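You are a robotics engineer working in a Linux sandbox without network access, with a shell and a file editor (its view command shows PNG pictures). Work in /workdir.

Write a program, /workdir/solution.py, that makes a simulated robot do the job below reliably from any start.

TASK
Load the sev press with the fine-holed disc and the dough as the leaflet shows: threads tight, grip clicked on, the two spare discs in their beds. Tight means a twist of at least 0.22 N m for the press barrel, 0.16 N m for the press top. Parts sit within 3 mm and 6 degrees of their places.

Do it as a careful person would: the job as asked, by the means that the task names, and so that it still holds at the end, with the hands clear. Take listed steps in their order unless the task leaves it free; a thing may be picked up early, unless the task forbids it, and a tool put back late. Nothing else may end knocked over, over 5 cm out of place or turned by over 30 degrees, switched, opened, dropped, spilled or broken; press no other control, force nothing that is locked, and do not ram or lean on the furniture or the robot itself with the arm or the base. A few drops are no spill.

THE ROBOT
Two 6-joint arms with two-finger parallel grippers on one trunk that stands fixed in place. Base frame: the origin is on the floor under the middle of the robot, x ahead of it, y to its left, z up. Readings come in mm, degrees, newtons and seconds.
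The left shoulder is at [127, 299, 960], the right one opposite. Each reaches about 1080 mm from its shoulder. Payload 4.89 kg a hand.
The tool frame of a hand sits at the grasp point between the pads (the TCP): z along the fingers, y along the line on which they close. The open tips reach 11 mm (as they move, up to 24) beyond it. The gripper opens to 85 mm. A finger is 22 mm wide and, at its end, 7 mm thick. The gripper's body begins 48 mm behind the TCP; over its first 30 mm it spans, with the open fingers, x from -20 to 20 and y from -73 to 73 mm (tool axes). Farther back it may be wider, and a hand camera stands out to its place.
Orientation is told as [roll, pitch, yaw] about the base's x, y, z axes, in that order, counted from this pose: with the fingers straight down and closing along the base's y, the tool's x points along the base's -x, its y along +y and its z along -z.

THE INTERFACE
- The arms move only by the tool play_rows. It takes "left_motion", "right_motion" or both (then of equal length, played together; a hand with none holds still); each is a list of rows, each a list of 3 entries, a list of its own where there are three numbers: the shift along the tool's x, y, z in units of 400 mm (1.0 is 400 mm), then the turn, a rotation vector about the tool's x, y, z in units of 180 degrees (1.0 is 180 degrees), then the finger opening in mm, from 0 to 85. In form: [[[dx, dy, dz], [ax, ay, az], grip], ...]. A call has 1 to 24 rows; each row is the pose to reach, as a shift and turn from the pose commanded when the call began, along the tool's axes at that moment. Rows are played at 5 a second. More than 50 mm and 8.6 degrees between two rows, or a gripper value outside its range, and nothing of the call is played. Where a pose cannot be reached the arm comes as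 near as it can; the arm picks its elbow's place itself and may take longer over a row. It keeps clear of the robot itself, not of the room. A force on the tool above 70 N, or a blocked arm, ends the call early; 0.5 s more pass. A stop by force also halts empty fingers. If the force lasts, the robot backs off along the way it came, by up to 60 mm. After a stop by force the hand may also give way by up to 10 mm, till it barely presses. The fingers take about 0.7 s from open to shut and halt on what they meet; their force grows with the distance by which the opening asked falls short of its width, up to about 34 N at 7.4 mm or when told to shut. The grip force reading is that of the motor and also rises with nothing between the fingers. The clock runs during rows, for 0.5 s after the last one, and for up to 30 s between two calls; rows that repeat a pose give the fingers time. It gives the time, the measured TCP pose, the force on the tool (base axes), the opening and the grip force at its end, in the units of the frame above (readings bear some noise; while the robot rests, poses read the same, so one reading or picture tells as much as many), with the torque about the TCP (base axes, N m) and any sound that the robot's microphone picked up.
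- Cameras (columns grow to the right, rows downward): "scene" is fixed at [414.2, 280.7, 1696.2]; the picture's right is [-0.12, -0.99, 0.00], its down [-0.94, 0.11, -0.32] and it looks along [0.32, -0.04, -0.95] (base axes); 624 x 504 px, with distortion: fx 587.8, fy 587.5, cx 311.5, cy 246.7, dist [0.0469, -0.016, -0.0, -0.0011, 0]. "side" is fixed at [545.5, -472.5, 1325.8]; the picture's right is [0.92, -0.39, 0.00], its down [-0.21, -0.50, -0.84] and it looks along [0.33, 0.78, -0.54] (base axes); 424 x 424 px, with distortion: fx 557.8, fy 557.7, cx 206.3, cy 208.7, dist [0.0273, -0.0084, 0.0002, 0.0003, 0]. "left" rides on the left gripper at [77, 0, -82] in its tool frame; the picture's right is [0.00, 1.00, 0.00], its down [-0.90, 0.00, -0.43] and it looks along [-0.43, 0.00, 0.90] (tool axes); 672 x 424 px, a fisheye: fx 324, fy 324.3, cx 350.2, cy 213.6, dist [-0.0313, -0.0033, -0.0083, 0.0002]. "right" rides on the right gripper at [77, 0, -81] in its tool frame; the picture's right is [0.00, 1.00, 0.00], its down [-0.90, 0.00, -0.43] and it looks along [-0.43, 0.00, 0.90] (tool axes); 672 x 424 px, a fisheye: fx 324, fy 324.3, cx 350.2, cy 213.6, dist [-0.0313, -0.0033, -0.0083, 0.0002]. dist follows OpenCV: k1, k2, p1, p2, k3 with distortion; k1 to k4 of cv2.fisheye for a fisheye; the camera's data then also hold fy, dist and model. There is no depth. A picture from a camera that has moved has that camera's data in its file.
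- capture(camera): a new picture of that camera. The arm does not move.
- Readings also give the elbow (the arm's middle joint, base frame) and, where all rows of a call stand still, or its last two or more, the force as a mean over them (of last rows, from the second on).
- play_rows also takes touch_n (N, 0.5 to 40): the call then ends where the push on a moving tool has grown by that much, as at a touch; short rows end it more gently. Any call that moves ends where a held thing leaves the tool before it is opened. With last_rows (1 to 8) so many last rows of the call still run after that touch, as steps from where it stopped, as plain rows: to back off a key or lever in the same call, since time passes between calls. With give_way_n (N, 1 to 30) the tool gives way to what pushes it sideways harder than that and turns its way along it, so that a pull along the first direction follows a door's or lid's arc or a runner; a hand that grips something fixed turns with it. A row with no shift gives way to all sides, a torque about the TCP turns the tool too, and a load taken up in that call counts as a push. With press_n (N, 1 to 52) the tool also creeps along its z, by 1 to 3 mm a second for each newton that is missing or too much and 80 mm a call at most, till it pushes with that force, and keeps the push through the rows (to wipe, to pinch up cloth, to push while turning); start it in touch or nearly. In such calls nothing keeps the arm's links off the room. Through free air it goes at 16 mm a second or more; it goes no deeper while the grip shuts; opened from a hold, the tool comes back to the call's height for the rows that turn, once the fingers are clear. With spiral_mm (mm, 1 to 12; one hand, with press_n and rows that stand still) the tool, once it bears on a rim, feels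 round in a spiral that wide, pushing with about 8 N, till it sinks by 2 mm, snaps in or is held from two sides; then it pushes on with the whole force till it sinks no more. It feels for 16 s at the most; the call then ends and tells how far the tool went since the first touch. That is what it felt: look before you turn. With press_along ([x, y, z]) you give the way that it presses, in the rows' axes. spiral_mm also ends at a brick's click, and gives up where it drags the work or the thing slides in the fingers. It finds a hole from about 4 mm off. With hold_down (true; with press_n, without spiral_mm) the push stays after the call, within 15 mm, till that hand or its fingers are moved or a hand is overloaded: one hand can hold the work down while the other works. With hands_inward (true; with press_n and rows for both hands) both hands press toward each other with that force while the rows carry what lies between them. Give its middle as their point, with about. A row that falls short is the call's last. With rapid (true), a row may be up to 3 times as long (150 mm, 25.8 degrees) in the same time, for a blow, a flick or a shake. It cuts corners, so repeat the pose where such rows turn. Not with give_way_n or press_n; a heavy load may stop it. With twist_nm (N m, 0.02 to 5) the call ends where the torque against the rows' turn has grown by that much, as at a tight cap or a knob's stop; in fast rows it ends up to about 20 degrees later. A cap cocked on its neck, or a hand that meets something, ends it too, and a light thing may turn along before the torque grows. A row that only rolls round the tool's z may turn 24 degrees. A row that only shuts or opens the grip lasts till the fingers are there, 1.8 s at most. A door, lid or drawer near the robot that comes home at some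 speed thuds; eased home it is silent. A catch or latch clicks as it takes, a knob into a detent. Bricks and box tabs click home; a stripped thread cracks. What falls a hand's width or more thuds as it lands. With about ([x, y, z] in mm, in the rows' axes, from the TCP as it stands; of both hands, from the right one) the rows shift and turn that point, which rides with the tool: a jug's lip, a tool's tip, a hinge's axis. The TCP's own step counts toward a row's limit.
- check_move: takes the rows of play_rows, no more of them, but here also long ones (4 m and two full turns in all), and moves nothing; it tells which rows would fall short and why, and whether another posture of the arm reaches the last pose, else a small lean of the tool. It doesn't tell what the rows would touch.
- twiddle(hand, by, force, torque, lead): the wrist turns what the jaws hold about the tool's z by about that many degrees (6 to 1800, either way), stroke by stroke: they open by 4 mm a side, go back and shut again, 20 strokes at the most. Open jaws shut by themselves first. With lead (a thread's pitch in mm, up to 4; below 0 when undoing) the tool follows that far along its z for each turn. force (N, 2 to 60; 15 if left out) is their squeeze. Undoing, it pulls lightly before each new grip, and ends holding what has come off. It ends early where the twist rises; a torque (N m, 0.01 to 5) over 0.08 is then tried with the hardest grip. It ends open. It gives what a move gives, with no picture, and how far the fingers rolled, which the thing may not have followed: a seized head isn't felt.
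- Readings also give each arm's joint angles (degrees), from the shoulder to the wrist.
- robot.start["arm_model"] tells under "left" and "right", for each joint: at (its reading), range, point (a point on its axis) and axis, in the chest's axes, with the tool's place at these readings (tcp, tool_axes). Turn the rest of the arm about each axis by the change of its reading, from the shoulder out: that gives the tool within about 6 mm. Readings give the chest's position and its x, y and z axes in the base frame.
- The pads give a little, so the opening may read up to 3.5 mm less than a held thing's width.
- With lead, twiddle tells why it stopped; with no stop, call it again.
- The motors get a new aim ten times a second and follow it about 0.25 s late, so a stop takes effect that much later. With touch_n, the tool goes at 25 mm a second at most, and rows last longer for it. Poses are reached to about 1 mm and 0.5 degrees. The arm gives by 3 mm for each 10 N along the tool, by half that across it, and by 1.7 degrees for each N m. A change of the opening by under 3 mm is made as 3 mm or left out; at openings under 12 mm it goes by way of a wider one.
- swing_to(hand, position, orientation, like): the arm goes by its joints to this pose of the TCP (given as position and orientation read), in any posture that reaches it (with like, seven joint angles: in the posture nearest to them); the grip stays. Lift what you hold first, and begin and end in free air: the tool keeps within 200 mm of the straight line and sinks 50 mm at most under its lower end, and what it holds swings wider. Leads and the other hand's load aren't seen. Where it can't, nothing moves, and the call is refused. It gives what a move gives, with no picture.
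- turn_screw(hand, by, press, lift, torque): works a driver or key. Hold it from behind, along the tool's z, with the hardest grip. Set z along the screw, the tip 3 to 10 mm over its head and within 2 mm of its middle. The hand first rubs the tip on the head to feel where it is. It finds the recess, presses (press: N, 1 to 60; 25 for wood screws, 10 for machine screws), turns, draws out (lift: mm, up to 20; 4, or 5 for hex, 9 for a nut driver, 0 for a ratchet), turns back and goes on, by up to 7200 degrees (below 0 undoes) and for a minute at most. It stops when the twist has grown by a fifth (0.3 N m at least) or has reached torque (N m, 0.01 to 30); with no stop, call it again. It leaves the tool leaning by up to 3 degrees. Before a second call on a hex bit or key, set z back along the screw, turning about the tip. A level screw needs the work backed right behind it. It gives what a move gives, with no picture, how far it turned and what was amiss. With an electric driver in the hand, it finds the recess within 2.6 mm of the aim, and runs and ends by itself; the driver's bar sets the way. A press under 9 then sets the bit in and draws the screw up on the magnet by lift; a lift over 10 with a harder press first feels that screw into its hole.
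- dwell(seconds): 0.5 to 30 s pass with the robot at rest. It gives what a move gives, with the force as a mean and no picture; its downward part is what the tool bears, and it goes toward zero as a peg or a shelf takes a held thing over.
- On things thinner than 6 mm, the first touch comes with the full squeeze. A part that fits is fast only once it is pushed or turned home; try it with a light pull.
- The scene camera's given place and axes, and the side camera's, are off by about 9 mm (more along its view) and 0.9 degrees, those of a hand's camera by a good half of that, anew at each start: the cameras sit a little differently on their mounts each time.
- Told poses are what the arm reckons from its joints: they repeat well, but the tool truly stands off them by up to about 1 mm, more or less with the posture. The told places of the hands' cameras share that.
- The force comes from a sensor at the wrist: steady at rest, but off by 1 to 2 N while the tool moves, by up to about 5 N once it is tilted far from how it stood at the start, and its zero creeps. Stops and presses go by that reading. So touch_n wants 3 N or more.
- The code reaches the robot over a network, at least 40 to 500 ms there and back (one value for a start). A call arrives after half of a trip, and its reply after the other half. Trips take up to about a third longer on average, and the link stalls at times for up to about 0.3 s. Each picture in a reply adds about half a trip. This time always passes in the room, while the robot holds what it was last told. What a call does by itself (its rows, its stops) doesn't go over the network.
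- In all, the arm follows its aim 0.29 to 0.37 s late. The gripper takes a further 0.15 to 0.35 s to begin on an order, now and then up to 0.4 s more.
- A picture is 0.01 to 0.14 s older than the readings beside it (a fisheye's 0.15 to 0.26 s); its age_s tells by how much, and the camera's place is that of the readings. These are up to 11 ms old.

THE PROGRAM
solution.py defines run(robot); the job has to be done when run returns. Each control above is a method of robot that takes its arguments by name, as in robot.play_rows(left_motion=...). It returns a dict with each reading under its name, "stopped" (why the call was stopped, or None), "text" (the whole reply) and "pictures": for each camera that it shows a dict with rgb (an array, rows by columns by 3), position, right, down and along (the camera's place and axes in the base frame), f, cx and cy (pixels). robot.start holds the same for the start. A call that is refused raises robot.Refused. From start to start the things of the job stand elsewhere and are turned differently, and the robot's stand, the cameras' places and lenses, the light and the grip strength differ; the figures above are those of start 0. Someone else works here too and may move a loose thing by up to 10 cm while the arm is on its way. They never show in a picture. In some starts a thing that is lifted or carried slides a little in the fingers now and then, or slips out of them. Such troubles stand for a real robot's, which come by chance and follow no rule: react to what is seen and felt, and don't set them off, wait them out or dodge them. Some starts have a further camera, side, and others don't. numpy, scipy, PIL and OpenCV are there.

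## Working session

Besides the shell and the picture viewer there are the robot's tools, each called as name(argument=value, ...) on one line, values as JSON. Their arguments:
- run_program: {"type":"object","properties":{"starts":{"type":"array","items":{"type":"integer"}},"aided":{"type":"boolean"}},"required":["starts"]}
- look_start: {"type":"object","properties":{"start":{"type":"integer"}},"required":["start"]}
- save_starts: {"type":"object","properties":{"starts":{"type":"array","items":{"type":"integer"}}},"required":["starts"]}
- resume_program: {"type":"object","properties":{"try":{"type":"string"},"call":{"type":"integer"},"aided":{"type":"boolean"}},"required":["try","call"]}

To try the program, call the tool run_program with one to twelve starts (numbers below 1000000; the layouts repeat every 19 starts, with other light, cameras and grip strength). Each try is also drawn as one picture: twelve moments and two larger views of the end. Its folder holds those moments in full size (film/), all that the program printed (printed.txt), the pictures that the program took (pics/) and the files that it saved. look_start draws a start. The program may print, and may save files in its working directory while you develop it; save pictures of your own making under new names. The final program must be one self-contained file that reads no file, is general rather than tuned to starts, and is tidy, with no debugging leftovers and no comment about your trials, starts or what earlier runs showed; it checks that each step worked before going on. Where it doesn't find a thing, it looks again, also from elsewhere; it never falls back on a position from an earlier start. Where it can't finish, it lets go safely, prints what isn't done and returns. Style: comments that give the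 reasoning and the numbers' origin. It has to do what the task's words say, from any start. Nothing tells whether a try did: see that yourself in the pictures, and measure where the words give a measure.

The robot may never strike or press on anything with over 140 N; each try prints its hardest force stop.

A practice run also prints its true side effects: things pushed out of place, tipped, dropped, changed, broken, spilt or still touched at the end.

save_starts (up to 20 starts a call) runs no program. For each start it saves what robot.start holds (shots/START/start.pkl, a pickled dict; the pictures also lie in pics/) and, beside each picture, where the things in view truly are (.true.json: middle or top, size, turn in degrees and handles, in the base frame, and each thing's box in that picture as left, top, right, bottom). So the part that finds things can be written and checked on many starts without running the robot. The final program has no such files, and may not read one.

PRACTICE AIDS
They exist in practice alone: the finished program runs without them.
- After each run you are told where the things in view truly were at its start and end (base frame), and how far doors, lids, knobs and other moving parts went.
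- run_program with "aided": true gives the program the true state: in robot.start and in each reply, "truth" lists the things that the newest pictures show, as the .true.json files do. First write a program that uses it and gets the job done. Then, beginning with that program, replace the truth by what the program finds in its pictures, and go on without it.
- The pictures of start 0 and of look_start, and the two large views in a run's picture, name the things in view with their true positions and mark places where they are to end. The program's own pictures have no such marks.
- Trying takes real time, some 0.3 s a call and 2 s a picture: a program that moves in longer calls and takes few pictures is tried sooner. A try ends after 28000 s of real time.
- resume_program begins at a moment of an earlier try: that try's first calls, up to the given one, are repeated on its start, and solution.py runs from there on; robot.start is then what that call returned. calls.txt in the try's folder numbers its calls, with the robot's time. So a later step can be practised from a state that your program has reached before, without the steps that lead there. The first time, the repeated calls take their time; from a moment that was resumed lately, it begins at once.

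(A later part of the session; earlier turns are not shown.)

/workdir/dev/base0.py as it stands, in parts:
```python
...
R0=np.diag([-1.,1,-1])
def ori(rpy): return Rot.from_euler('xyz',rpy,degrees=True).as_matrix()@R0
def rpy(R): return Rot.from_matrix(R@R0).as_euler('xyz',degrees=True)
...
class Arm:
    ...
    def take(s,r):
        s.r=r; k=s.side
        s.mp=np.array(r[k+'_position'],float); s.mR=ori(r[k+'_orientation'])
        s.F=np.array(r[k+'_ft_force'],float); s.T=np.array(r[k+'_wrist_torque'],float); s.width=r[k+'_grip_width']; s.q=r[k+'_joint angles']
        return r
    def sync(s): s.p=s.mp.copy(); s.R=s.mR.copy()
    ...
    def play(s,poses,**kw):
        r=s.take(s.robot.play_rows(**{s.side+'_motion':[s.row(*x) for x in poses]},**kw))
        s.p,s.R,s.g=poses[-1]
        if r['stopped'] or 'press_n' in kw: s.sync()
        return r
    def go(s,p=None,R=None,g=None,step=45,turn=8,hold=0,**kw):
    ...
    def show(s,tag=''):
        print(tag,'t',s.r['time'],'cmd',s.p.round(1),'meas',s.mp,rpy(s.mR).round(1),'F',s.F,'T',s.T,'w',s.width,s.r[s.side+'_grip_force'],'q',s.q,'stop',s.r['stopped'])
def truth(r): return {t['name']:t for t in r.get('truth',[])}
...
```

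View /workdir/tmp/a.png

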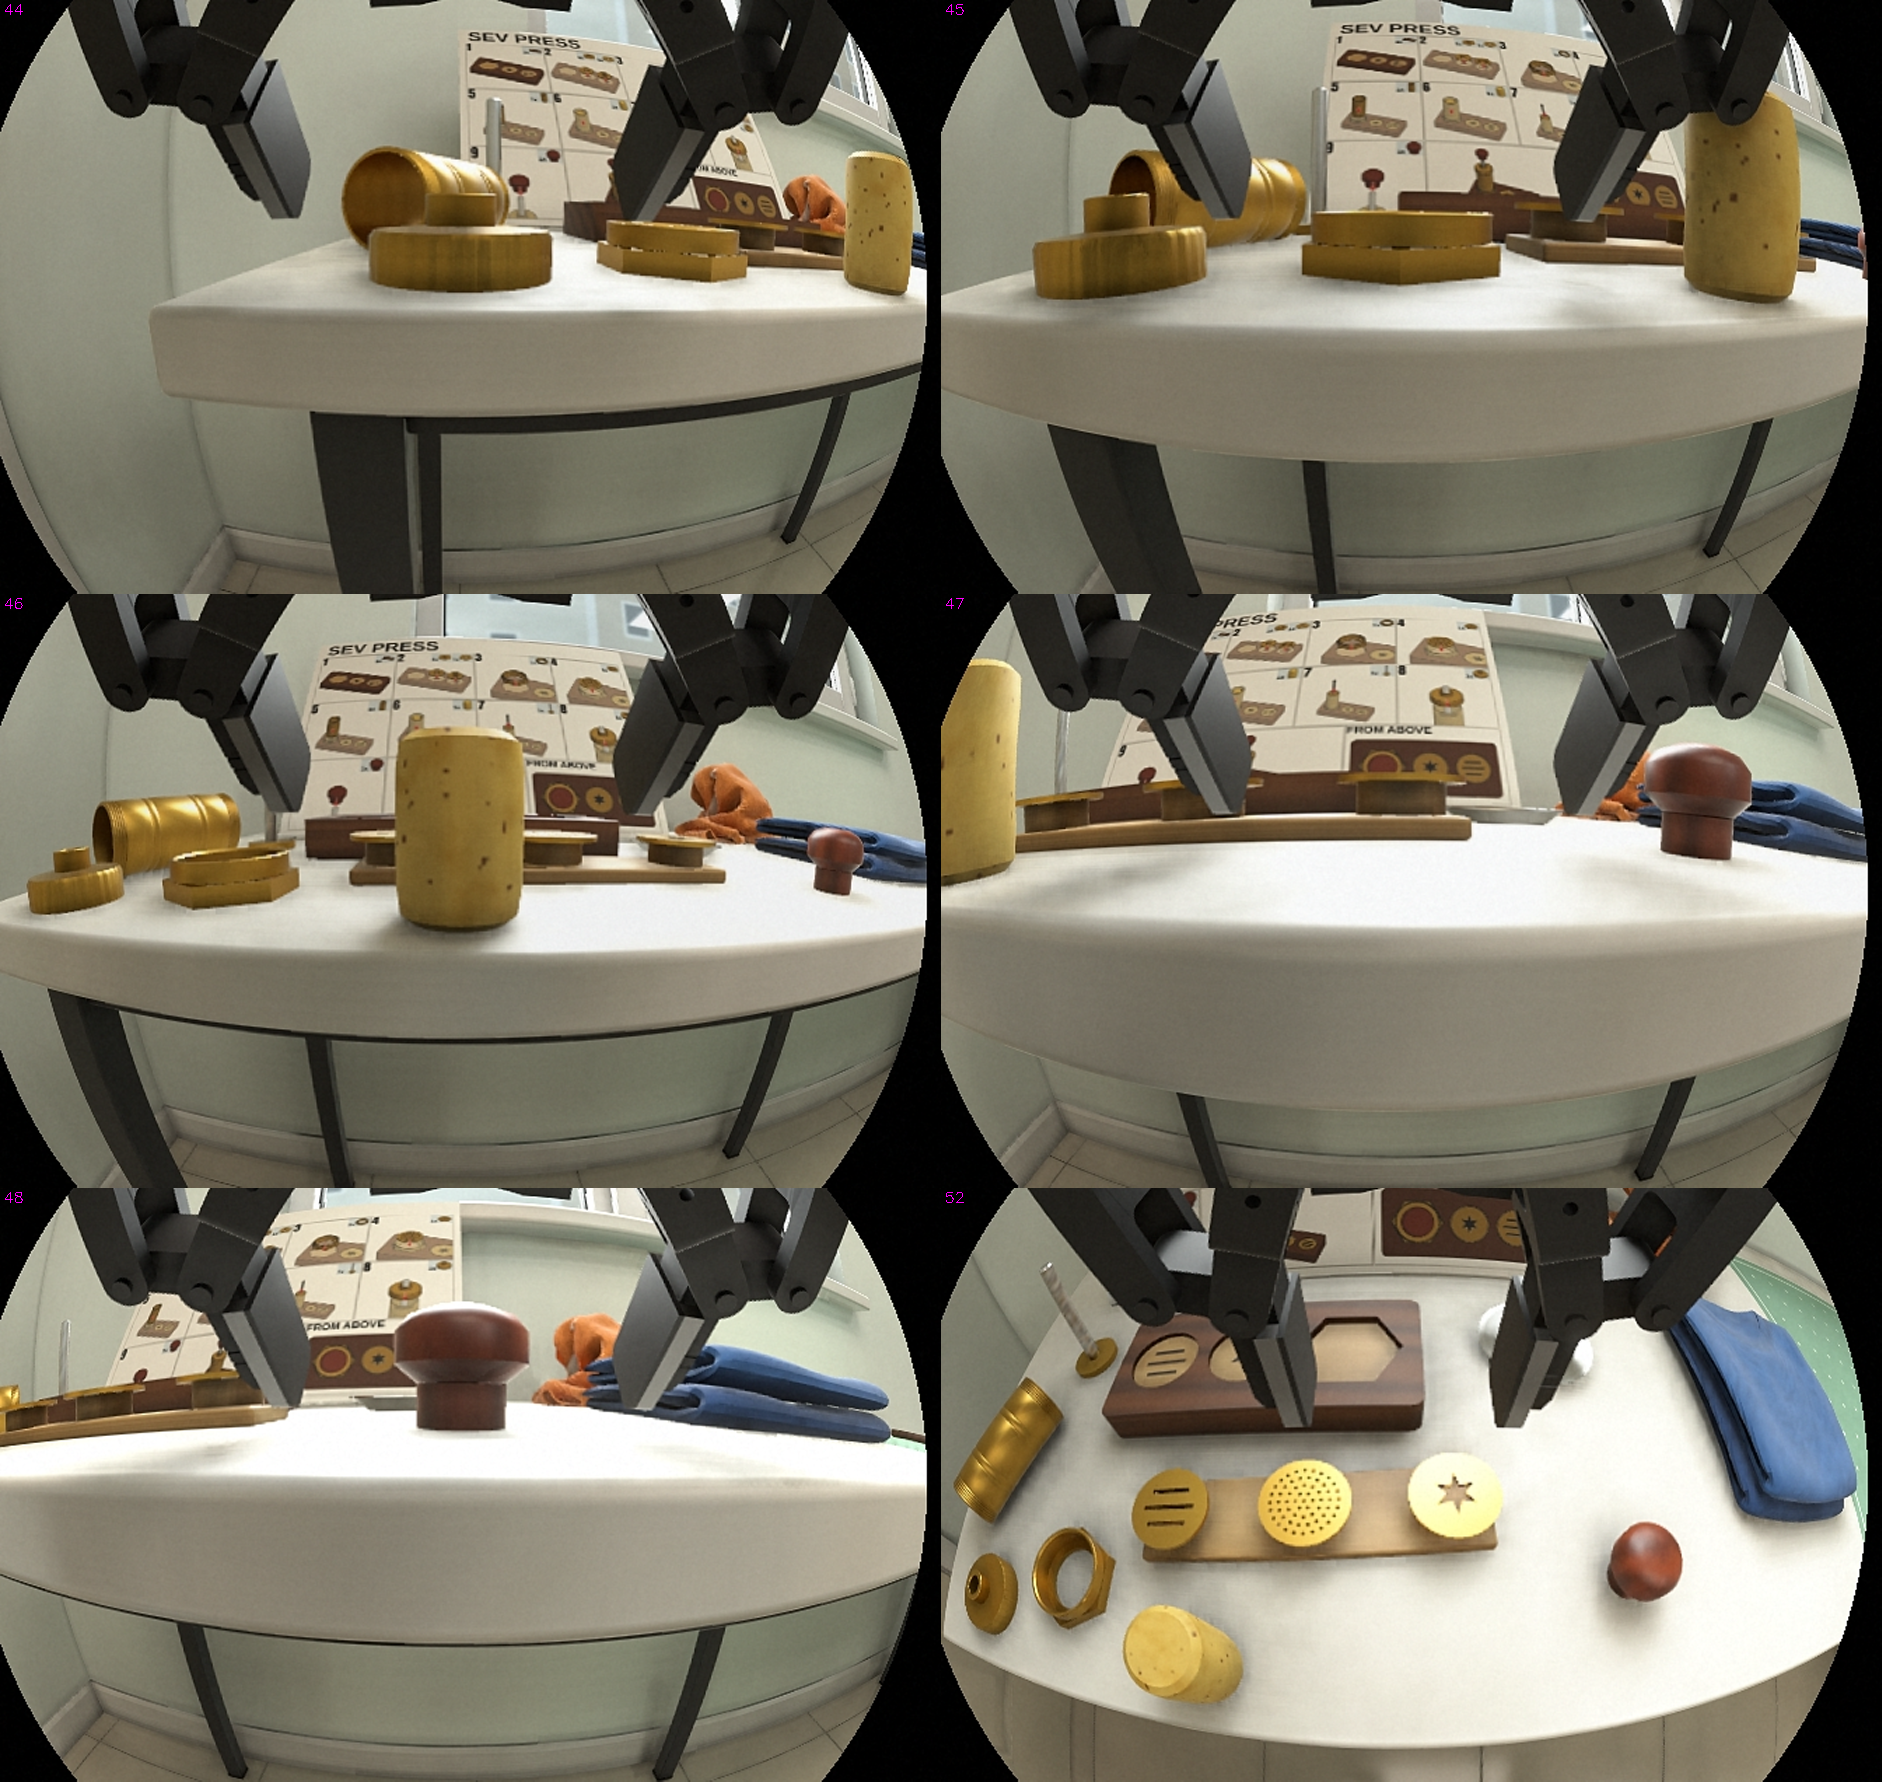

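```bash
cd /workdir && cat > dev/vis0.py <<'EOF'
import numpy as np, cv2, pickle
from scipy.spatial.transform import Rotation as Rot
from scipy.optimize import least_squares
def V(*a): return np.array(a,float)
def rz(d):
    c,s=np.cos(np.radians(d)),np.sin(np.radians(d)); return np.array([[c,-s,0],[s,c,0],[0,0,1]])
class View:
    def __init__(s,pic,fix=np.zeros(6)):
        s.rgb=pic['rgb']; s.p0=np.array(pic['position'],float)
        M=np.array([pic['right'],pic['down'],pic['along']],float).T
        s.R0=Rot.from_matrix(M).as_matrix()
        s.f=V(pic['f'],pic.get('fy',pic['f'])); s.c=V(pic['cx'],pic['cy']); s.k=np.array(pic['dist'],float); s.fish=pic['model']=='fisheye'
        s.img=cv2.GaussianBlur(s.rgb.astype(np.float32),(0,0),.7)
        s.fix(fix)
    def fix(s,d):
        s.p=s.p0+s.R0@d[:3]; s.R=s.R0@Rot.from_rotvec(np.radians(d[3:6])).as_matrix()
    def px(s,X):
        q=(np.asarray(X,float)-s.p)@s.R; k=s.k
        if s.fish:
            r=np.hypot(q[...,0],q[...,1])+1e-9; t=np.minimum(np.arctan2(r,q[...,2]),1.45); t2=t*t
            u=q[...,:2]*(t*(1+t2*(k[0]+t2*(k[1]+t2*(k[2]+t2*k[3]))))/r)[...,None]
        else:
            x,y=q[...,0]/q[...,2],q[...,1]/q[...,2]; r2=x*x+y*y; g=1+r2*(k[0]+r2*(k[1]+r2*k[4]))
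            u=np.stack([x*g+2*k[2]*x*y+k[3]*(r2+2*x*x),y*g+k[2]*(r2+2*y*y)+2*k[3]*x*y],-1)
        return u*s.f+s.c
    def at(s,img,u):
        u=u.astype(np.float32)
        return cv2.remap(img,u[...,0],u[...,1],cv2.INTER_CUBIC)
    def plane(s,o,ex,ey,w,h,res):
        a,b=np.meshgrid(np.arange(-w,w+1e-6,res),np.arange(-h,h+1e-6,res))
        return s.at(s.rgb,s.px(o+a[...,None]*ex+b[...,None]*ey))
def circle(r,z,c=(0,0),n=48):
    a=np.arange(n)*2*np.pi/n
    return np.c_[c[0]+r*np.cos(a),c[1]+r*np.sin(a),np.full(n,z)],np.c_[-np.sin(a),np.cos(a),np.zeros(n)]
def poly(P,z,n=6,m=.15):
    P=np.array(P,float); X=[];T=[]
    for a,b in zip(P,np.roll(P,-1,0)):
        for t in np.linspace(m,1-m,n):
            X.append([*(a+(b-a)*t),z]); T.append([*((b-a)/np.linalg.norm(b-a)),0])
    return np.array(X),np.array(T)
def edges(v,X,T,reach):
    u=v.px(X); t=v.px(X+.2*T)-u; t/=np.linalg.norm(t,axis=1)[:,None]+1e-12; n=np.c_[-t[:,1],t[:,0]]
    s=np.arange(-reach-1,reach+1.01,.25)
    prof=v.at(v.img,u[:,None]+s[None,:,None]*n[:,None])
    g=np.linalg.norm(prof[:,4:]-prof[:,:-4],axis=2); s=s[2:-2]
    i=g.argmax(1); ok=(i>0)&(i<len(s)-1); i=i.clip(1,len(s)-2); k=np.arange(len(i))
    a,b,c=g[k,i-1],g[k,i],g[k,i+1]
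    d=s[i]+.25*.5*(a-c)/(a-2*b+c-1e-9)
    ok&=(b>8)&(u[:,0]>5)&(u[:,1]>5)&(u[:,0]<v.rgb.shape[1]-5)&(u[:,1]<v.rgb.shape[0]-5)
    return u+d[:,None]*n,n,ok
def grid(im,w,h,res,step=10):
    im=im.copy()
    for a in np.arange(-(w//step)*step,w+1e-6,step):
        x=int(round((a+w)/res)); im[::3,x]=(0,0,255); cv2.putText(im,'%d'%a,(x+2,10),0,.35,(0,0,255))
    for a in np.arange(-(h//step)*step,h+1e-6,step):
        y=int(round((a+h)/res)); im[y,::3]=(0,0,255); cv2.putText(im,'%d'%-a,(0,y-2),0,.35,(0,0,255))
    return im
EOF
cat > tmp/m1.py <<'EOF'
import sys; sys.path.insert(0,'dev')
from vis0 import *
D=pickle.load(open('runs/003_start10/D.pkl','rb'))
t=D[0]['truth']['sev press stand']; R=rz(t['yaw']); o=V(*t['centre'][:2],768)
ims=[grid(View(D[i]['pic']).plane(o,R[:,0],-R[:,1],120,60,.26),120,60,.26) for i in (1,0,2,5)]
cv2.imwrite('tmp/a.png',np.vstack([np.hstack(ims[:2]),np.hstack(ims[2:])])[...,::-1])
for d in D[:8]:
    v=View(d['pic']); print(d['p'],d['q'],(d['R'].T@(v.p-d['p'])).round(2))
EOF
python3 tmp/m1.py
```

```text
Traceback (most recent call last):
  File "/workdir/tmp/m1.py", line 5, in <module>
    ims=[grid(View(D[i]['pic']).plane(o,R[:,0],-R[:,1],120,60,.26),120,60,.26) for i in (1,0,2,5)]
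         ~~~~^^^^^^^^^^^^^^^^^^^^^^^^^^^^^^^^^^^^^^^^^^^^^^^^^^^^^^^^^^^^^^^^^
  File "/workdir/dev/vis0.py", line 56, in grid
    y=int(round((a+h)/res)); im[y,::3]=(0,0,255); cv2.putText(im,'%d'%-a,(0,y-2),0,.35,(0,0,255))
                             ~~^^^^^^^
IndexError: index 462 is out of bounds for axis 0 with size 462
```

View /workdir/tmp/a.png

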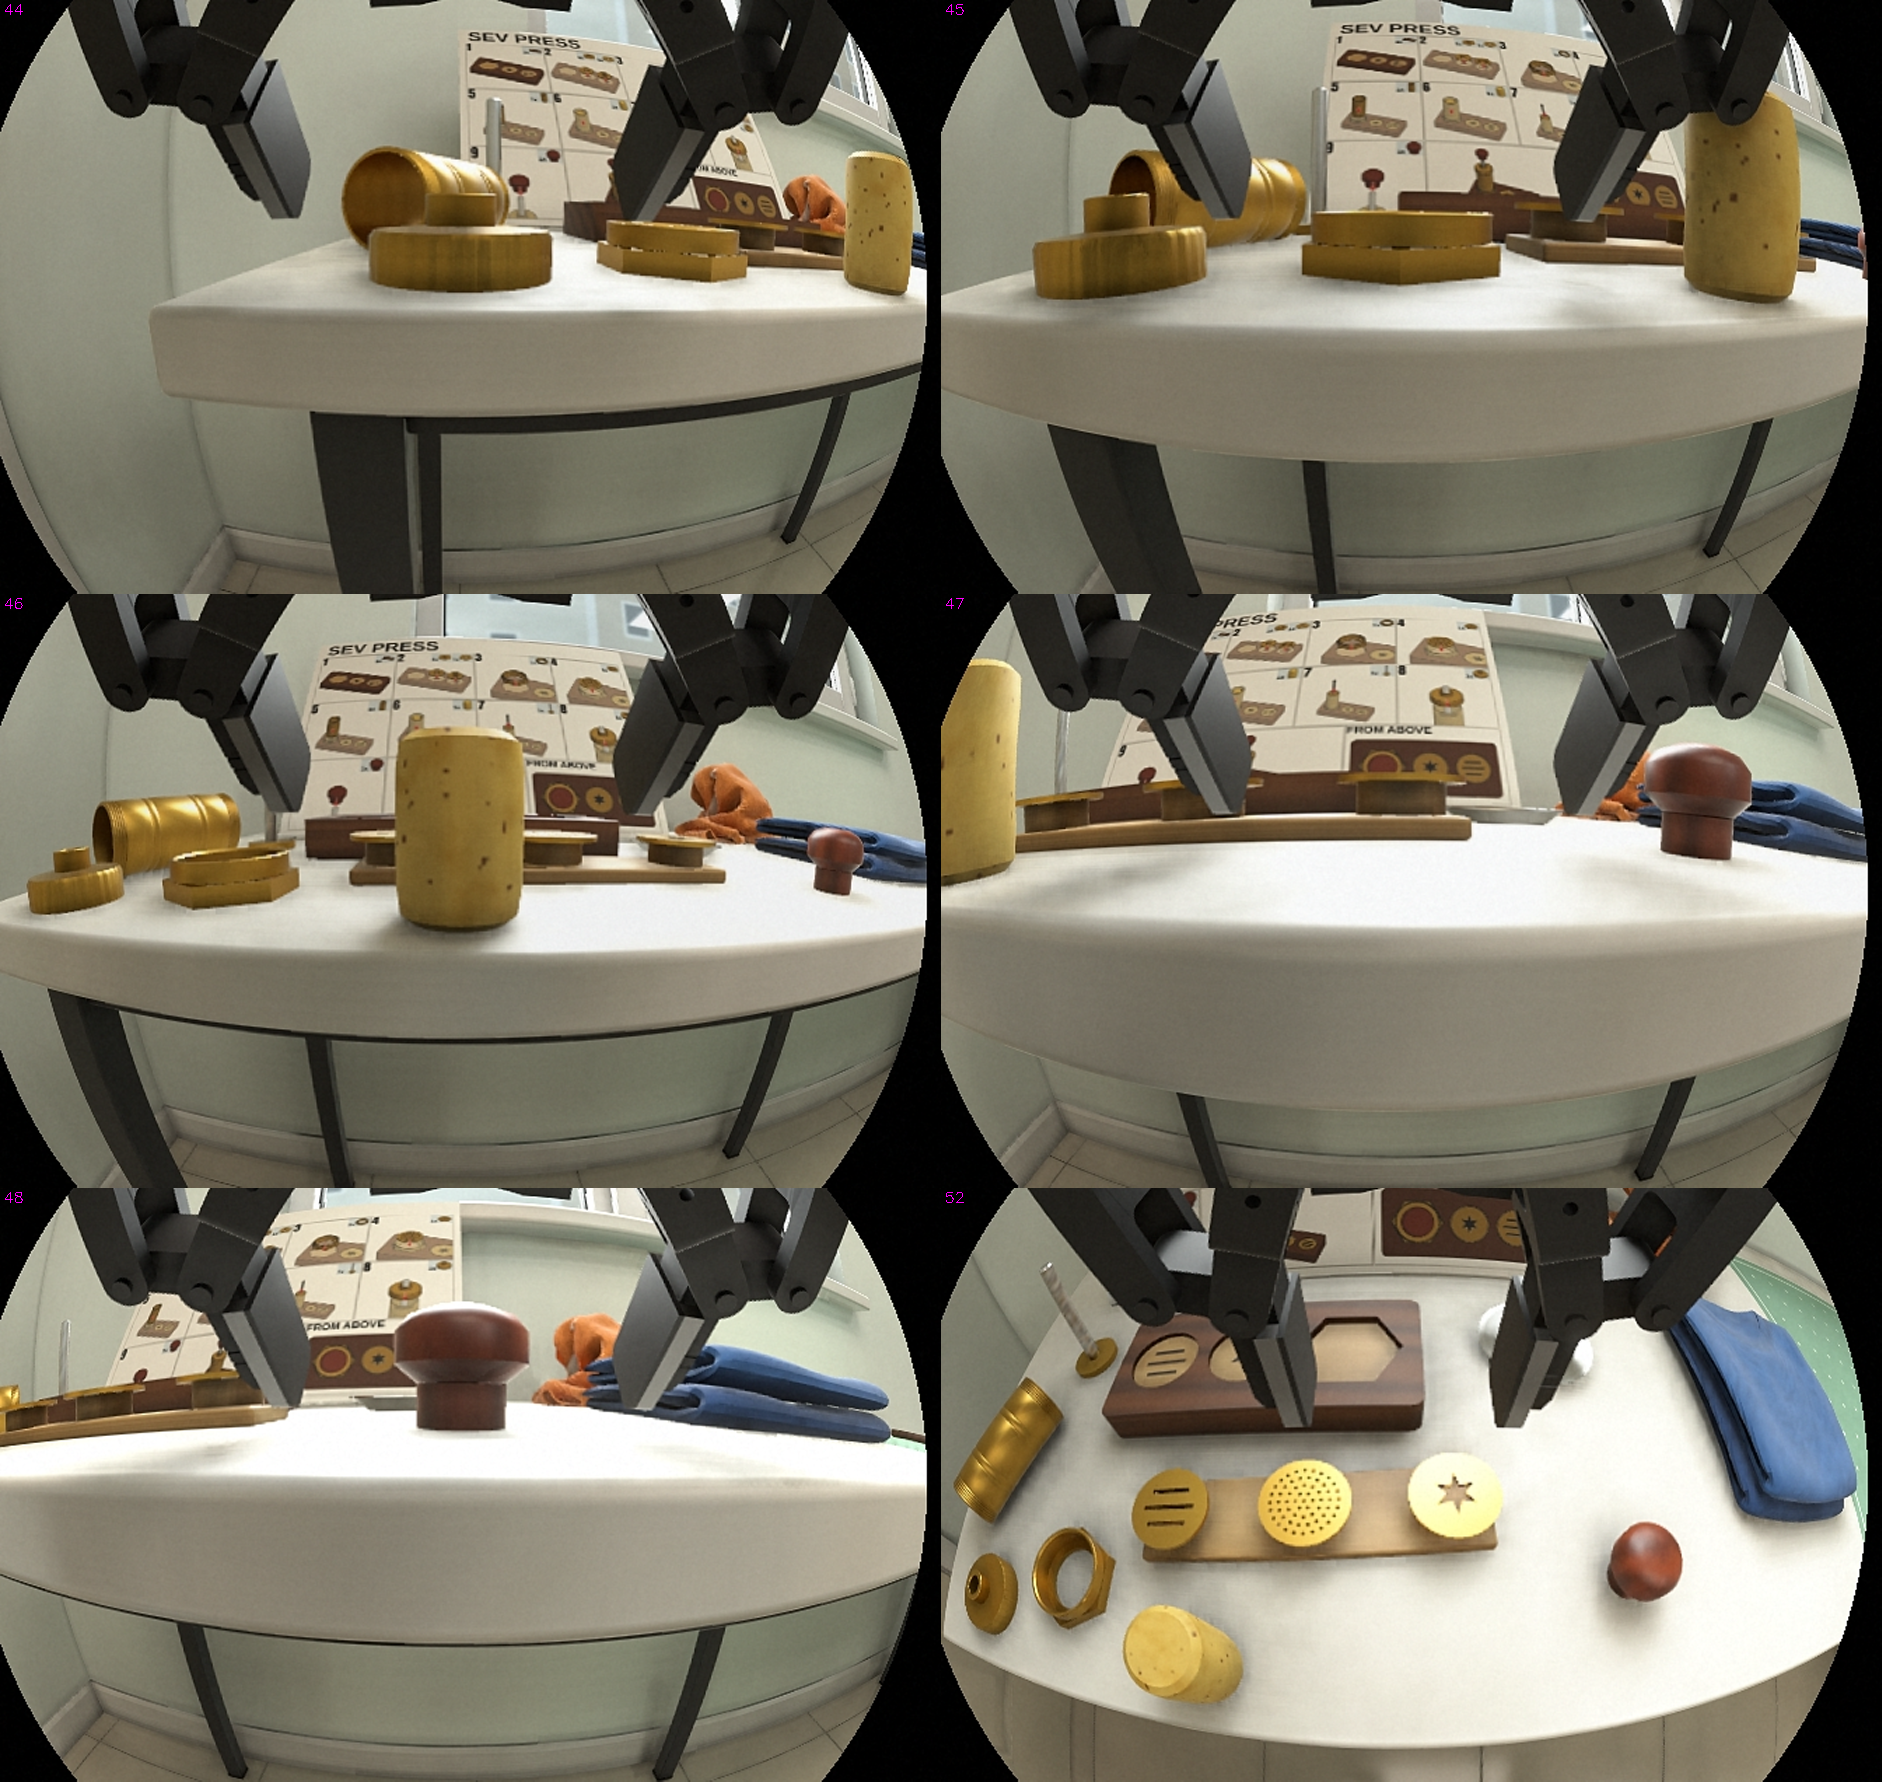

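```bash
cd /workdir && sed -i 's/,\.26)/,.4)/g' tmp/m1.py && rm -f tmp/a.png && python3 tmp/m1.py
```

```text
[815.5 243.7 867.6] [3.2, 45.3, 0.0, 67.2, 112.5, 90.0, 3.1] [ 78.3   -0.14 -80.9 ]
[850.1 243.3 854.1] [2.8, 68.1, 0.0, 22.4, 70.5, 89.0, 2.5] [ 7.812e+01 -8.000e-02 -8.043e+01]
[819.7 235.4 867.2] [3.8, 46.0, 0.0, 65.9, 112.1, 90.0, 63.7] [ 77.76   1.6  -80.8 ]
[835.2 224.4 894.5] [4.5, 47.3, 0.0, 59.3, 106.7, 90.1, 124.5] [ 75.84   1.33 -81.13]
[819.6 250.9 867.2] [2.6, 45.6, 0.0, 66.6, 112.2, 89.8, -57.3] [ 77.76  -1.2  -81.13]
[835.1 262.4 894.1] [1.7, 46.1, 0.0, 61.5, 107.5, 89.9, -118.0] [ 76.    -1.49 -80.87]
[782.2 243.5 857.8] [3.8, 36.6, 0.0, 93.0, 149.7, 91.3, 3.5] [ 78.55  -0.1  -81.88]
[772.1 243.4 957.1] [3.4, 35.2, 0.0, 70.9, 106.0, 89.9, 3.4] [ 7.83e+01  6.00e-02 -8.09e+01]
```

View /workdir/tmp/a.png

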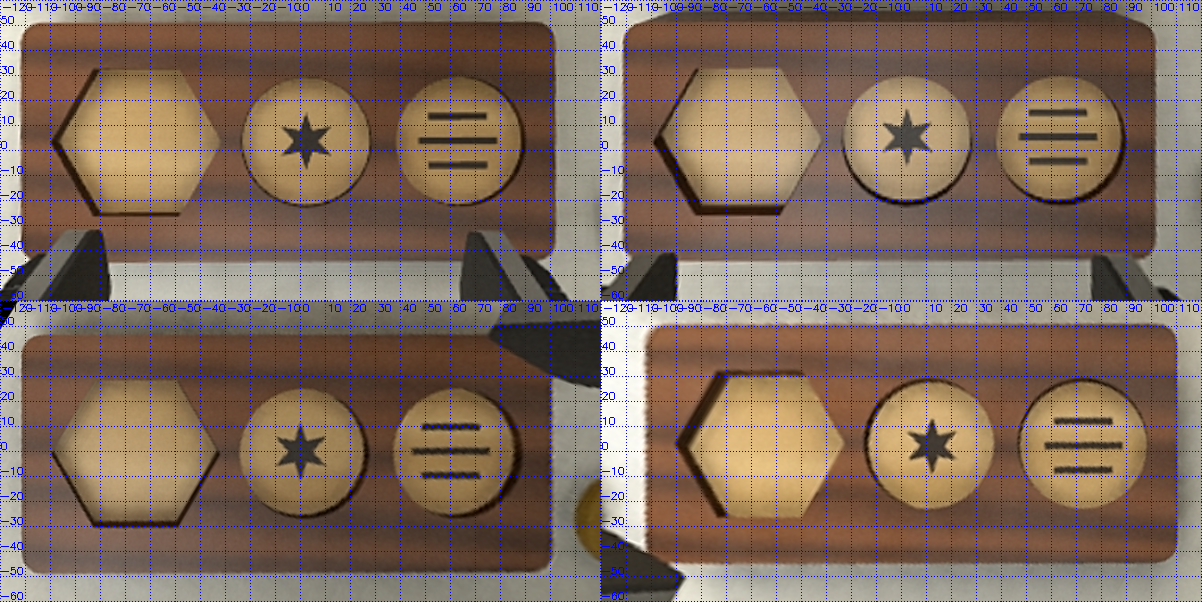

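```bash
cd /workdir && cat >> dev/vis0.py <<'EOF'
def fitall(views,model,P,free,reaches,show=True):
    """model(P,view)->X,T ; P dict of scalars, includes c0..c5"""
    P=dict(P)
    def cam(P): return V(*[P['c%d'%i] for i in range(6)])
    for reach in reaches:
        obs=[]
        for v in views:
            v.fix(cam(P)); v.eye=v.p.copy(); X,T=model(P,v); obs.append(edges(v,X,T,reach))
        def res(x,split=False):
            Q={**P,**dict(zip(free,x))}; out=[]
            for v,(e,n,ok) in zip(views,obs):
                v.fix(cam(Q)); X,_=model(Q,v); out.append(((v.px(X)-e)*n).sum(1)[ok])
            return out if split else np.concatenate(out)
        s=least_squares(res,[P[k] for k in free],loss='cauchy',f_scale=max(.4,reach/6),x_scale='jac')
        P.update(zip(free,s.x))
    if show:
        print({k:round(float(P[k]),2) for k in free}); print('med res',[round(float(np.median(abs(r))),2) for r in res(s.x,True)])
    return P
EOF
cat > tmp/m2.py <<'EOF'
import sys; sys.path.insert(0,'dev')
from vis0 import *
D=pickle.load(open('runs/003_start10/D.pkl','rb'))
def stand(P,v):
    R=rz(P['yaw']); o=V(P['x'],P['y'],P['z']); eye=(v.eye-V(824,243,768))@rz(90)
    a=np.radians(np.arange(6)*60); r=P['af']/np.sqrt(3)
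    parts=[(poly(np.c_[P['hx']+r*np.cos(a),r*np.sin(a)],0,8),P['hd']),(circle(P['br'],0,(P['b1'],0)),P['bd']),(circle(P['br'],0,(P['b2'],0)),P['bd'])]
    Xs=[];Ts=[]
    for (X,T),d in parts:
        N=np.c_[-T[:,1],T[:,0],T[:,2]]
        X[:,2]=np.where(((eye-X)*N).sum(1)>0,-d,0); Xs.append(X);Ts.append(T)
    return np.vstack(Xs)@R.T+o,np.vstack(Ts)@R.T
P0=dict(x=824,y=243,z=768,yaw=90,af=58.5,hx=-60,b1=7,b2=69,br=25.7,hd=8,bd=4,**{'c%d'%i:0 for i in range(6)})
C=['c%d'%i for i in range(6)]
if __name__=='__main__':
  for mode in ('cam','tcp'):
    vs=[View(d['pic']) for d in D[:8]]
    if mode=='tcp':
        for v,d in zip(vs,D): v.p0=d['p']+d['R']@V(76.8,0,-81)
    P=fitall(vs,stand,P0,['c0','c1'],[14,10],False)
    P=fitall(vs,stand,P,C+['x','y','z','yaw'],[6,4],False)
    P=fitall(vs,stand,P,list(P),[3,2,2])
    pickle.dump(P,open(f'tmp/P10{mode}.pkl','wb'))
  print()
  for d in D[8:44:2]+D[44:50]:
    v=View(d['pic']); print(d['p'],(v.p-d['p']-d['R']@V(76.8,0,-81)).round(2), Rot.from_matrix(d['R'].T@v.R).as_euler('xyz',degrees=True).round(2))
EOF
python3 tmp/m2.py
```

```text
{'x': 822.98, 'y': 249.94, 'z': 767.18, 'yaw': 90.47, 'af': 58.75, 'hx': -68.73, 'b1': -0.66, 'b2': 61.46, 'br': 25.93, 'hd': 5.57, 'bd': 3.29, 'c0': 2.64, 'c1': 1.53, 'c2': 0.05, 'c3': -0.24, 'c4': 0.37, 'c5': -0.31}
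med res [0.2, 0.17, 0.22, 0.16, 0.23, 0.19, 0.17, 0.16]
{'x': 824.67, 'y': 241.59, 'z': 767.61, 'yaw': 90.63, 'af': 58.79, 'hx': -60.43, 'b1': 7.7, 'b2': 69.83, 'br': 25.94, 'hd': 5.54, 'bd': 3.3, 'c0': 2.79, 'c1': 1.58, 'c2': -0.43, 'c3': -0.28, 'c4': 0.34, 'c5': -0.46}
med res [0.19, 0.16, 0.25, 0.18, 0.24, 0.2, 0.21, 0.16]

[684.8 350.4 811.8] [-1.8  0.1  0.3] [-25.52  -0.12  90.05]
[673.9 346.8 829.8] [-1.69  0.01 -0.03] [-2.560e+01 -3.000e-02  9.002e+01]
[660.3 437.3 819.6] [-1.8  -0.08  0.2 ] [-2.552e+01 -3.000e-02  9.001e+01]
[649.4 433.4 837.9] [-1.5   0.13  0.6 ] [-2.554e+01  2.000e-02  9.006e+01]
[645.8 246.7 854.3] [-1.76 -0.28 -0.07] [-2.553e+01 -5.000e-02  9.009e+01]
[634.7 243.3 872.5] [-1.73  0.03  0.  ] [-2.553e+01 -5.000e-02  9.003e+01]
[695.9  17.9 832.3] [-1.56  0.05  0.43] [-2.549e+01 -8.000e-02  9.003e+01]
[684.6  14.2 850.5] [-1.67  0.23  0.2 ] [-2.554e+01  1.000e-02  9.000e+01]
[732.8 198.6 816.5] [-1.66  0.11  0.33] [-2.548e+01 -4.000e-02  9.003e+01]
[721.8 195.7 834.7] [-1.71 -0.02  0.2 ] [-25.58   0.    90.01]
[737.8 121.2 816.6] [-1.5  -0.33  0.2 ] [-2.546e+01 -6.000e-02  9.004e+01]
[727.1 116.9 834.8] [-1.86  0.11  0.17] [-2.550e+01  1.000e-02  9.007e+01]
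[726.9 277.  816.6] [-1.62 -0.27  0.57] [-2.551e+01 -1.000e-02  9.004e+01]
[715.7 273.4 834.4] [-1.86  0.05  0.17] [-2.556e+01  3.000e-02  9.003e+01]
[768.6 449.  844.8] [-1.64 -0.22  0.37] [-2.554e+01 -7.000e-02  9.001e+01]
[757.4 445.5 863. ] [-1.48  0.06  0.27] [-2.555e+01 -3.000e-02  9.000e+01]
[873.5 408.3 904.7] [-1.82 -0.05  0.37] [-2.551e+01 -3.000e-02  9.005e+01]
[858.2 404.  921.2] [-1.65 -0.17  0.12] [-2.551e+01 -2.000e-02  9.000e+01]
[614.7 436.5 773.3] [-1.88 -0.25 -0.24] [-2.549e+01 -3.000e-02  8.995e+01]
[638.9 349.5 771. ] [-1.78 -0.25 -0.04] [-2.551e+01 -2.000e-02  8.996e+01]
[598.9 246.6 790. ] [-1.98 -0.05 -0.04] [-2.549e+01 -3.000e-02  8.995e+01]
[662.8 120.9 764.5] [-2.18 -0.15 -0.24] [-2.548e+01 -4.000e-02  8.996e+01]
[651.   18.  761.7] [-1.98 -0.05  0.06] [-2.548e+01 -5.000e-02  8.995e+01]
[697.7 150.1 889.9] [-1.87 -0.02 -0.04] [-2.552e+01 -5.000e-02  9.008e+01]
```

```bash
cd /workdir && cat > tmp/m3.py <<'EOF'
import sys; sys.path.insert(0,'dev')
from vis0 import *
from base0 import ori
for i in range(19):
    s=pickle.load(open(f'shots/{i}/start.pkl','rb'))
    out=[]
    for k in ('left','right'):
        v=View(s['pictures'][k]); R=ori(s[k+'_orientation'])
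        out+=[(R.T@(v.p-s[k+'_position'])).round(1),Rot.from_matrix(R.T@v.R).as_euler('xyz',degrees=True).round(1),v.f,v.c]
    print(i,*out[:6],s['chest position'],list(s['pictures']))
import json
for n,p in [('020',[847.7,229.6,802.9]),('025',[710.8,439.5,792.6]),('030',[811.2,424.4,801]),('060',[703.5,8.2,813])]:
    print(np.array(json.load(open(f'runs/002_start0/pics/{n}_left.json'))['position'])-p)
EOF
python3 tmp/m3.py
```

```text
0 [ 76.8  -1.2 -81.2] [-25.5  -0.1  89.9] [324.  324.3] [350.2 213.6] [ 77.4  -0.9 -82.6] [-25.5  -0.   90. ] [-0.1, 0.1, 960.1] ['scene', 'right', 'left', 'side']
1 [ 76.3   0.7 -81.2] [-25.4  -0.   90. ] [324.  324.3] [350.2 213.6] [ 76.6   0.1 -82.6] [-25.4  -0.   90. ] [0.0, -0.0, 959.8] ['scene', 'right', 'left', 'side']
2 [ 76.6  -1.7 -81.3] [-25.4  -0.   90.1] [324.  324.3] [350.2 213.6] [ 77.4  -0.5 -83.1] [-25.4  -0.   90.1] [-0.0, -0.2, 960.0] ['scene', 'right', 'left', 'side']
3 [ 75.1   0.2 -81.2] [-25.4  -0.1  90. ] [324.  324.3] [350.2 213.6] [ 76.3  -0.2 -82.8] [-25.5  -0.   90. ] [0.2, 0.1, 960.1] ['scene', 'right', 'left', 'side']
4 [ 77.4  -0.7 -81.6] [-25.4  -0.1  90.1] [324.  324.3] [350.2 213.6] [ 77.5   0.1 -82.5] [-25.5  -0.   90.1] [-0.0, -0.2, 960.0] ['scene', 'right', 'left', 'side']
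5 [ 77.9   0.1 -81.3] [-25.5  -0.   90. ] [324.  324.3] [350.2 213.6] [ 77.1   0.3 -82.2] [-25.5  -0.1  90. ] [-0.0, -0.0, 960.0] ['scene', 'right', 'left', 'side']
6 [ 77.    1.4 -81.2] [-25.5   0.1  90. ] [324.  324.3] [350.2 213.6] [ 76.9   0.4 -82.4] [-25.5   0.1  89.9] [-0.1, 0.0, 959.9] ['scene', 'right', 'left', 'side']
7 [ 77.8   0.8 -81.2] [-25.5  -0.1  90.1] [324.  324.3] [350.2 213.6] [ 77.4   0.2 -82.6] [-25.6  -0.   90.1] [0.1, -0.3, 960.0] ['scene', 'right', 'left', 'side']
8 [ 78.4  -0.2 -81.3] [-25.4  -0.   90. ] [324.  324.3] [350.2 213.6] [ 77.3   0.3 -83.3] [-25.4  -0.   90. ] [0.0, -0.2, 959.9] ['scene', 'right', 'left', 'side']
9 [ 75.4  -0.1 -81.3] [-25.5   0.1  90. ] [324.  324.3] [350.2 213.6] [ 76.5  -0.7 -82.8] [-25.6   0.1  89.9] [0.1, 0.0, 959.9] ['scene', 'right', 'left', 'side']
10 [ 78.2  -0.2 -81.4] [-25.5  -0.1  90. ] [324.  324.3] [350.2 213.6] [ 77.7  -0.  -83.1] [-25.5  -0.   90. ] [-0.2, 0.0, 959.7] ['scene', 'right', 'left', 'side']
11 [ 76.6  -1.2 -81.3] [-25.5   0.   90. ] [324.  324.3] [350.2 213.6] [ 77.2  -0.7 -82.9] [-25.5  -0.1  90. ] [-0.1, 0.0, 960.0] ['scene', 'right', 'left', 'side']
12 [ 75.3   0.4 -81. ] [-25.5   0.1  90. ] [324.  324.3] [350.2 213.6] [ 76.6   0.  -83.2] [-25.5   0.   90. ] [0.1, -0.1, 959.9] ['scene', 'right', 'left', 'side']
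13 [ 76.5  -1.2 -81.5] [-25.5   0.1  90. ] [324.  324.3] [350.2 213.6] [ 77.   -0.5 -82.8] [-25.6   0.1  89.9] [-0.2, 0.2, 960.2] ['scene', 'right', 'left', 'side']
14 [ 76.6  -1.1 -81.4] [-25.4  -0.   90. ] [324.  324.3] [350.2 213.6] [ 77.   -0.6 -82.4] [-25.5   0.   90. ] [0.1, 0.1, 959.9] ['scene', 'right', 'left', 'side']
15 [ 77.3   1.  -81.4] [-25.4  -0.   90. ] [324.  324.3] [350.2 213.6] [ 76.8   0.6 -82.7] [-25.5  -0.   90. ] [0.1, 0.1, 959.9] ['scene', 'right', 'left', 'side']
16 [ 77.6  -0.8 -81.3] [-25.6   0.1  90.1] [324.  324.3] [350.2 213.6] [ 77.4  -0.4 -83. ] [-25.5   0.1  90.1] [0.2, -0.1, 959.9] ['scene', 'right', 'left', 'side']
17 [ 76.9  -1.2 -81.3] [-25.5  -0.   89.9] [324.  324.3] [350.2 213.6] [ 77.   -0.3 -83. ] [-25.4  -0.   89.9] [0.1, -0.0, 960.0] ['scene', 'right', 'left', 'side']
18 [ 78.   -0.6 -81.4] [-25.4   0.1  89.9] [324.  324.3] [350.2 213.6] [ 77.3   0.2 -82.8] [-25.4   0.1  89.9] [0.0, -0.1, 960.0] ['scene', 'right', 'left', 'side']
[-77.1  -1.4  81.7]
[-77.1  -1.   81.4]
[-77.   -1.   81.2]
[-77.2  -1.3  81.4]
```

```bash
cd /workdir && cat > tmp/m4.py <<'EOF'
import sys; sys.path.insert(0,'dev')
from vis0 import *
D=pickle.load(open('runs/003_start10/D.pkl','rb')); P=pickle.load(open('tmp/P10tcp.pkl','rb'))
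def view(i):
    v=View(D[i]['pic']); v.p0=D[i]['p']+D[i]['R']@V(76.8,0,-81); v.fix(V(*[P['c%d'%k] for k in range(6)])); return v
T={}
for d in D: T.update(d['truth'])
if __name__=='__main__':
  ims=[]
  for i,n in [(9,'six-sided ring'),(13,'press top'),(29,'star disc'),(33,'slotted disc')]:
    t=T[n]; R=rz(t['yaw']); ims.append(grid(view(i).plane(V(*t['centre'][:2],t['foot_top_z'][1]),R[:,0],-R[:,1],36,36,.2),36,36,.2))
  for i,n in [(45,'six-sided ring'),(44,'press top'),(48,'wooden palm grip'),(46,'potato dough roll')]:
    t=T[n]; ims.append(grid(view(i).plane(V(*t['centre'][:2],770),V(0,-1,0),V(0,0,-1),36,36,.2),36,36,.2))
  for i,n,z in [(25,'fine-holed disc',762),(41,'plunger',850),(17,'potato dough roll',798),(40,'plunger',746)]:
    t=T[n]; R=rz(t['yaw']); ims.append(grid(view(i).plane(V(*t['centre'][:2],z),R[:,0],-R[:,1],36,36,.2),36,36,.2))
  cv2.imwrite('tmp/a.png',np.vstack([np.hstack(ims[k:k+4]) for k in (0,4,8)])[...,::-1])
  t=T['press barrel']; R=rz(t['yaw'])
  ims=[grid(view(i).plane(V(*t['centre'][:2],z),R[:,0],-R[:,1],70,36,.2),70,36,.2) for i,z in [(37,790),(36,790)]]
  cv2.imwrite('tmp/b.png',np.hstack(ims)[...,::-1])
  print(T['sev press leaflet'])
EOF
python3 tmp/m4.py
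```

```text
{'name': 'sev press leaflet', 'centre': [1036.0, 223.0, 873.0], 'size': [420.0, 193.0, 265.0], 'yaw': -89.0, 'tilt': 0, 'foot_top_z': [740.0, 1005.0]}
```

View /workdir/tmp/a.png

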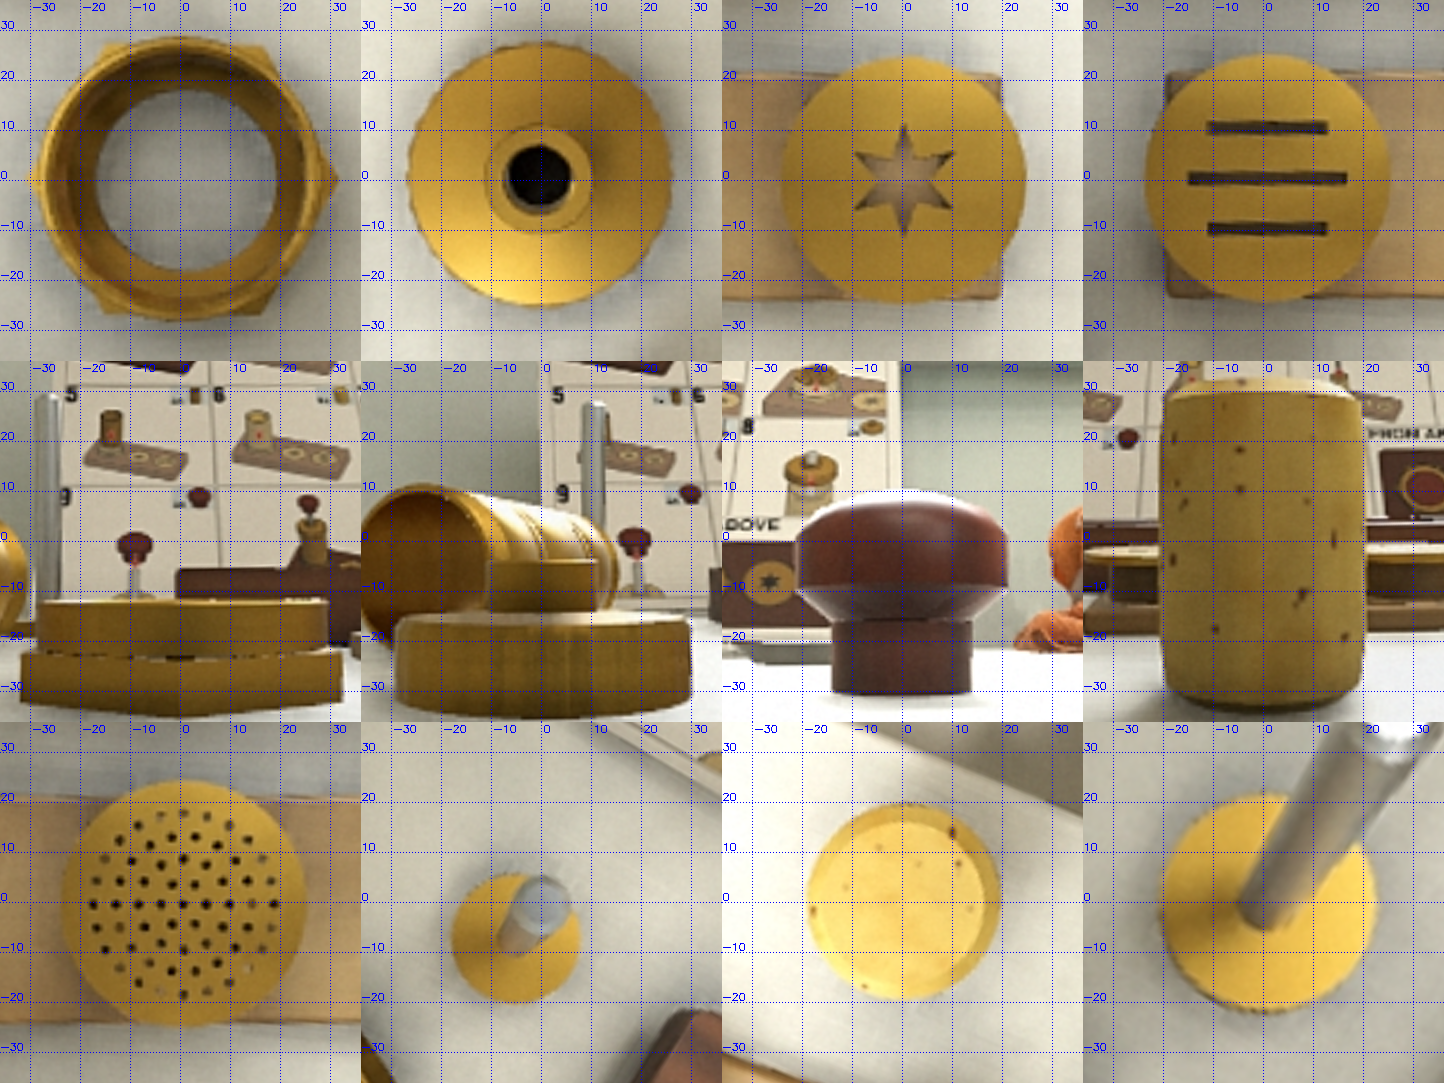

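View /workdir/tmp/b.png

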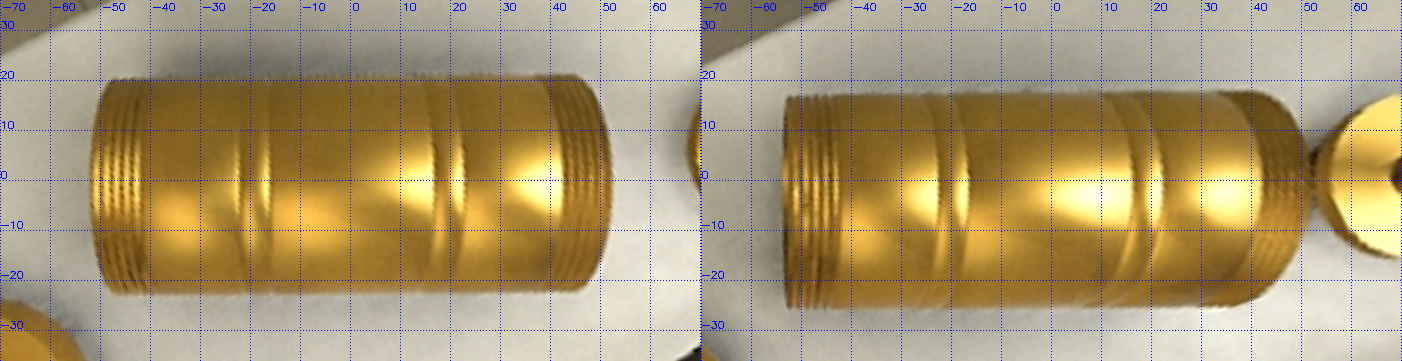

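```bash
cd /workdir
python3 - <<'EOF'
s=open('/workdir/dev/base0.py').read()
s=s.replace("if r['stopped'] or 'press_n' in kw: s.sync()","if r['stopped'] or 'press_n' in kw or np.linalg.norm(s.p-s.mp)>1.5 and np.linalg.norm(s.F)<4: s.sync()")
s=s.replace("print(tag,'t',s.r['time'],'cmd',s.p.round(1),'meas',s.mp,rpy(s.mR).round(1),'F',s.F,'T',s.T,'w',s.width,s.r[s.side+'_grip_force'],'q',s.q,'stop',s.r['stopped'])",
"print(tag,'cmd',s.p.round(1),'meas',s.mp,rpy(s.mR).round(1),'F',s.F,'T',s.T,'w',s.width,s.r[s.side+'_grip_force'],{k:v for k,v in s.r.items() if not k.startswith(('left','right','chest','text','time','pictures','truth','arm_model')) and v})")
open('/workdir/dev/base0.py','w').write(s)
EOF
cat dev/base0.py > solution.py; cat >> solution.py <<'EOF'
def run(robot):
    L=Arm(robot,'left'); T=truth(robot.start)
    Rr=Arm(robot,'right'); Rr.go([480,-330,1080])
    L.go([690,120,950],ori([0,0,0])); L.go([690,120,780])
    for g in (85,65,57,49,40,12):
        L.go(g=g); L.go([690,120,758 if g==85 else 768])
        L.go([690,120,745],step=.7,touch_n=3); L.show('touch%d'%g)
        L.go(hold=3); L.show('  rest'); L.go([690,120,780]); L.sync()
    c=V(*T['potato dough roll']['centre']); print(T['potato dough roll'])
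    L.go([690,120,880],g=60); L.go([c[0],c[1],880],ori([0,-25,0])); L.show(); L.go(c+V(-4,0,20)); L.show()
    for g in (44,41,40,39,38,37,36):
        L.go(g=50); L.go(g=g); L.go(hold=2); L.show('dough %d'%g)
    robot.capture(camera='left')
    L.go(g=60); L.go(L.p+V(-20,0,50)); r=robot.capture(camera='left'); print(truth(r)['potato dough roll'])
EOF
```

```text
(no output)
```

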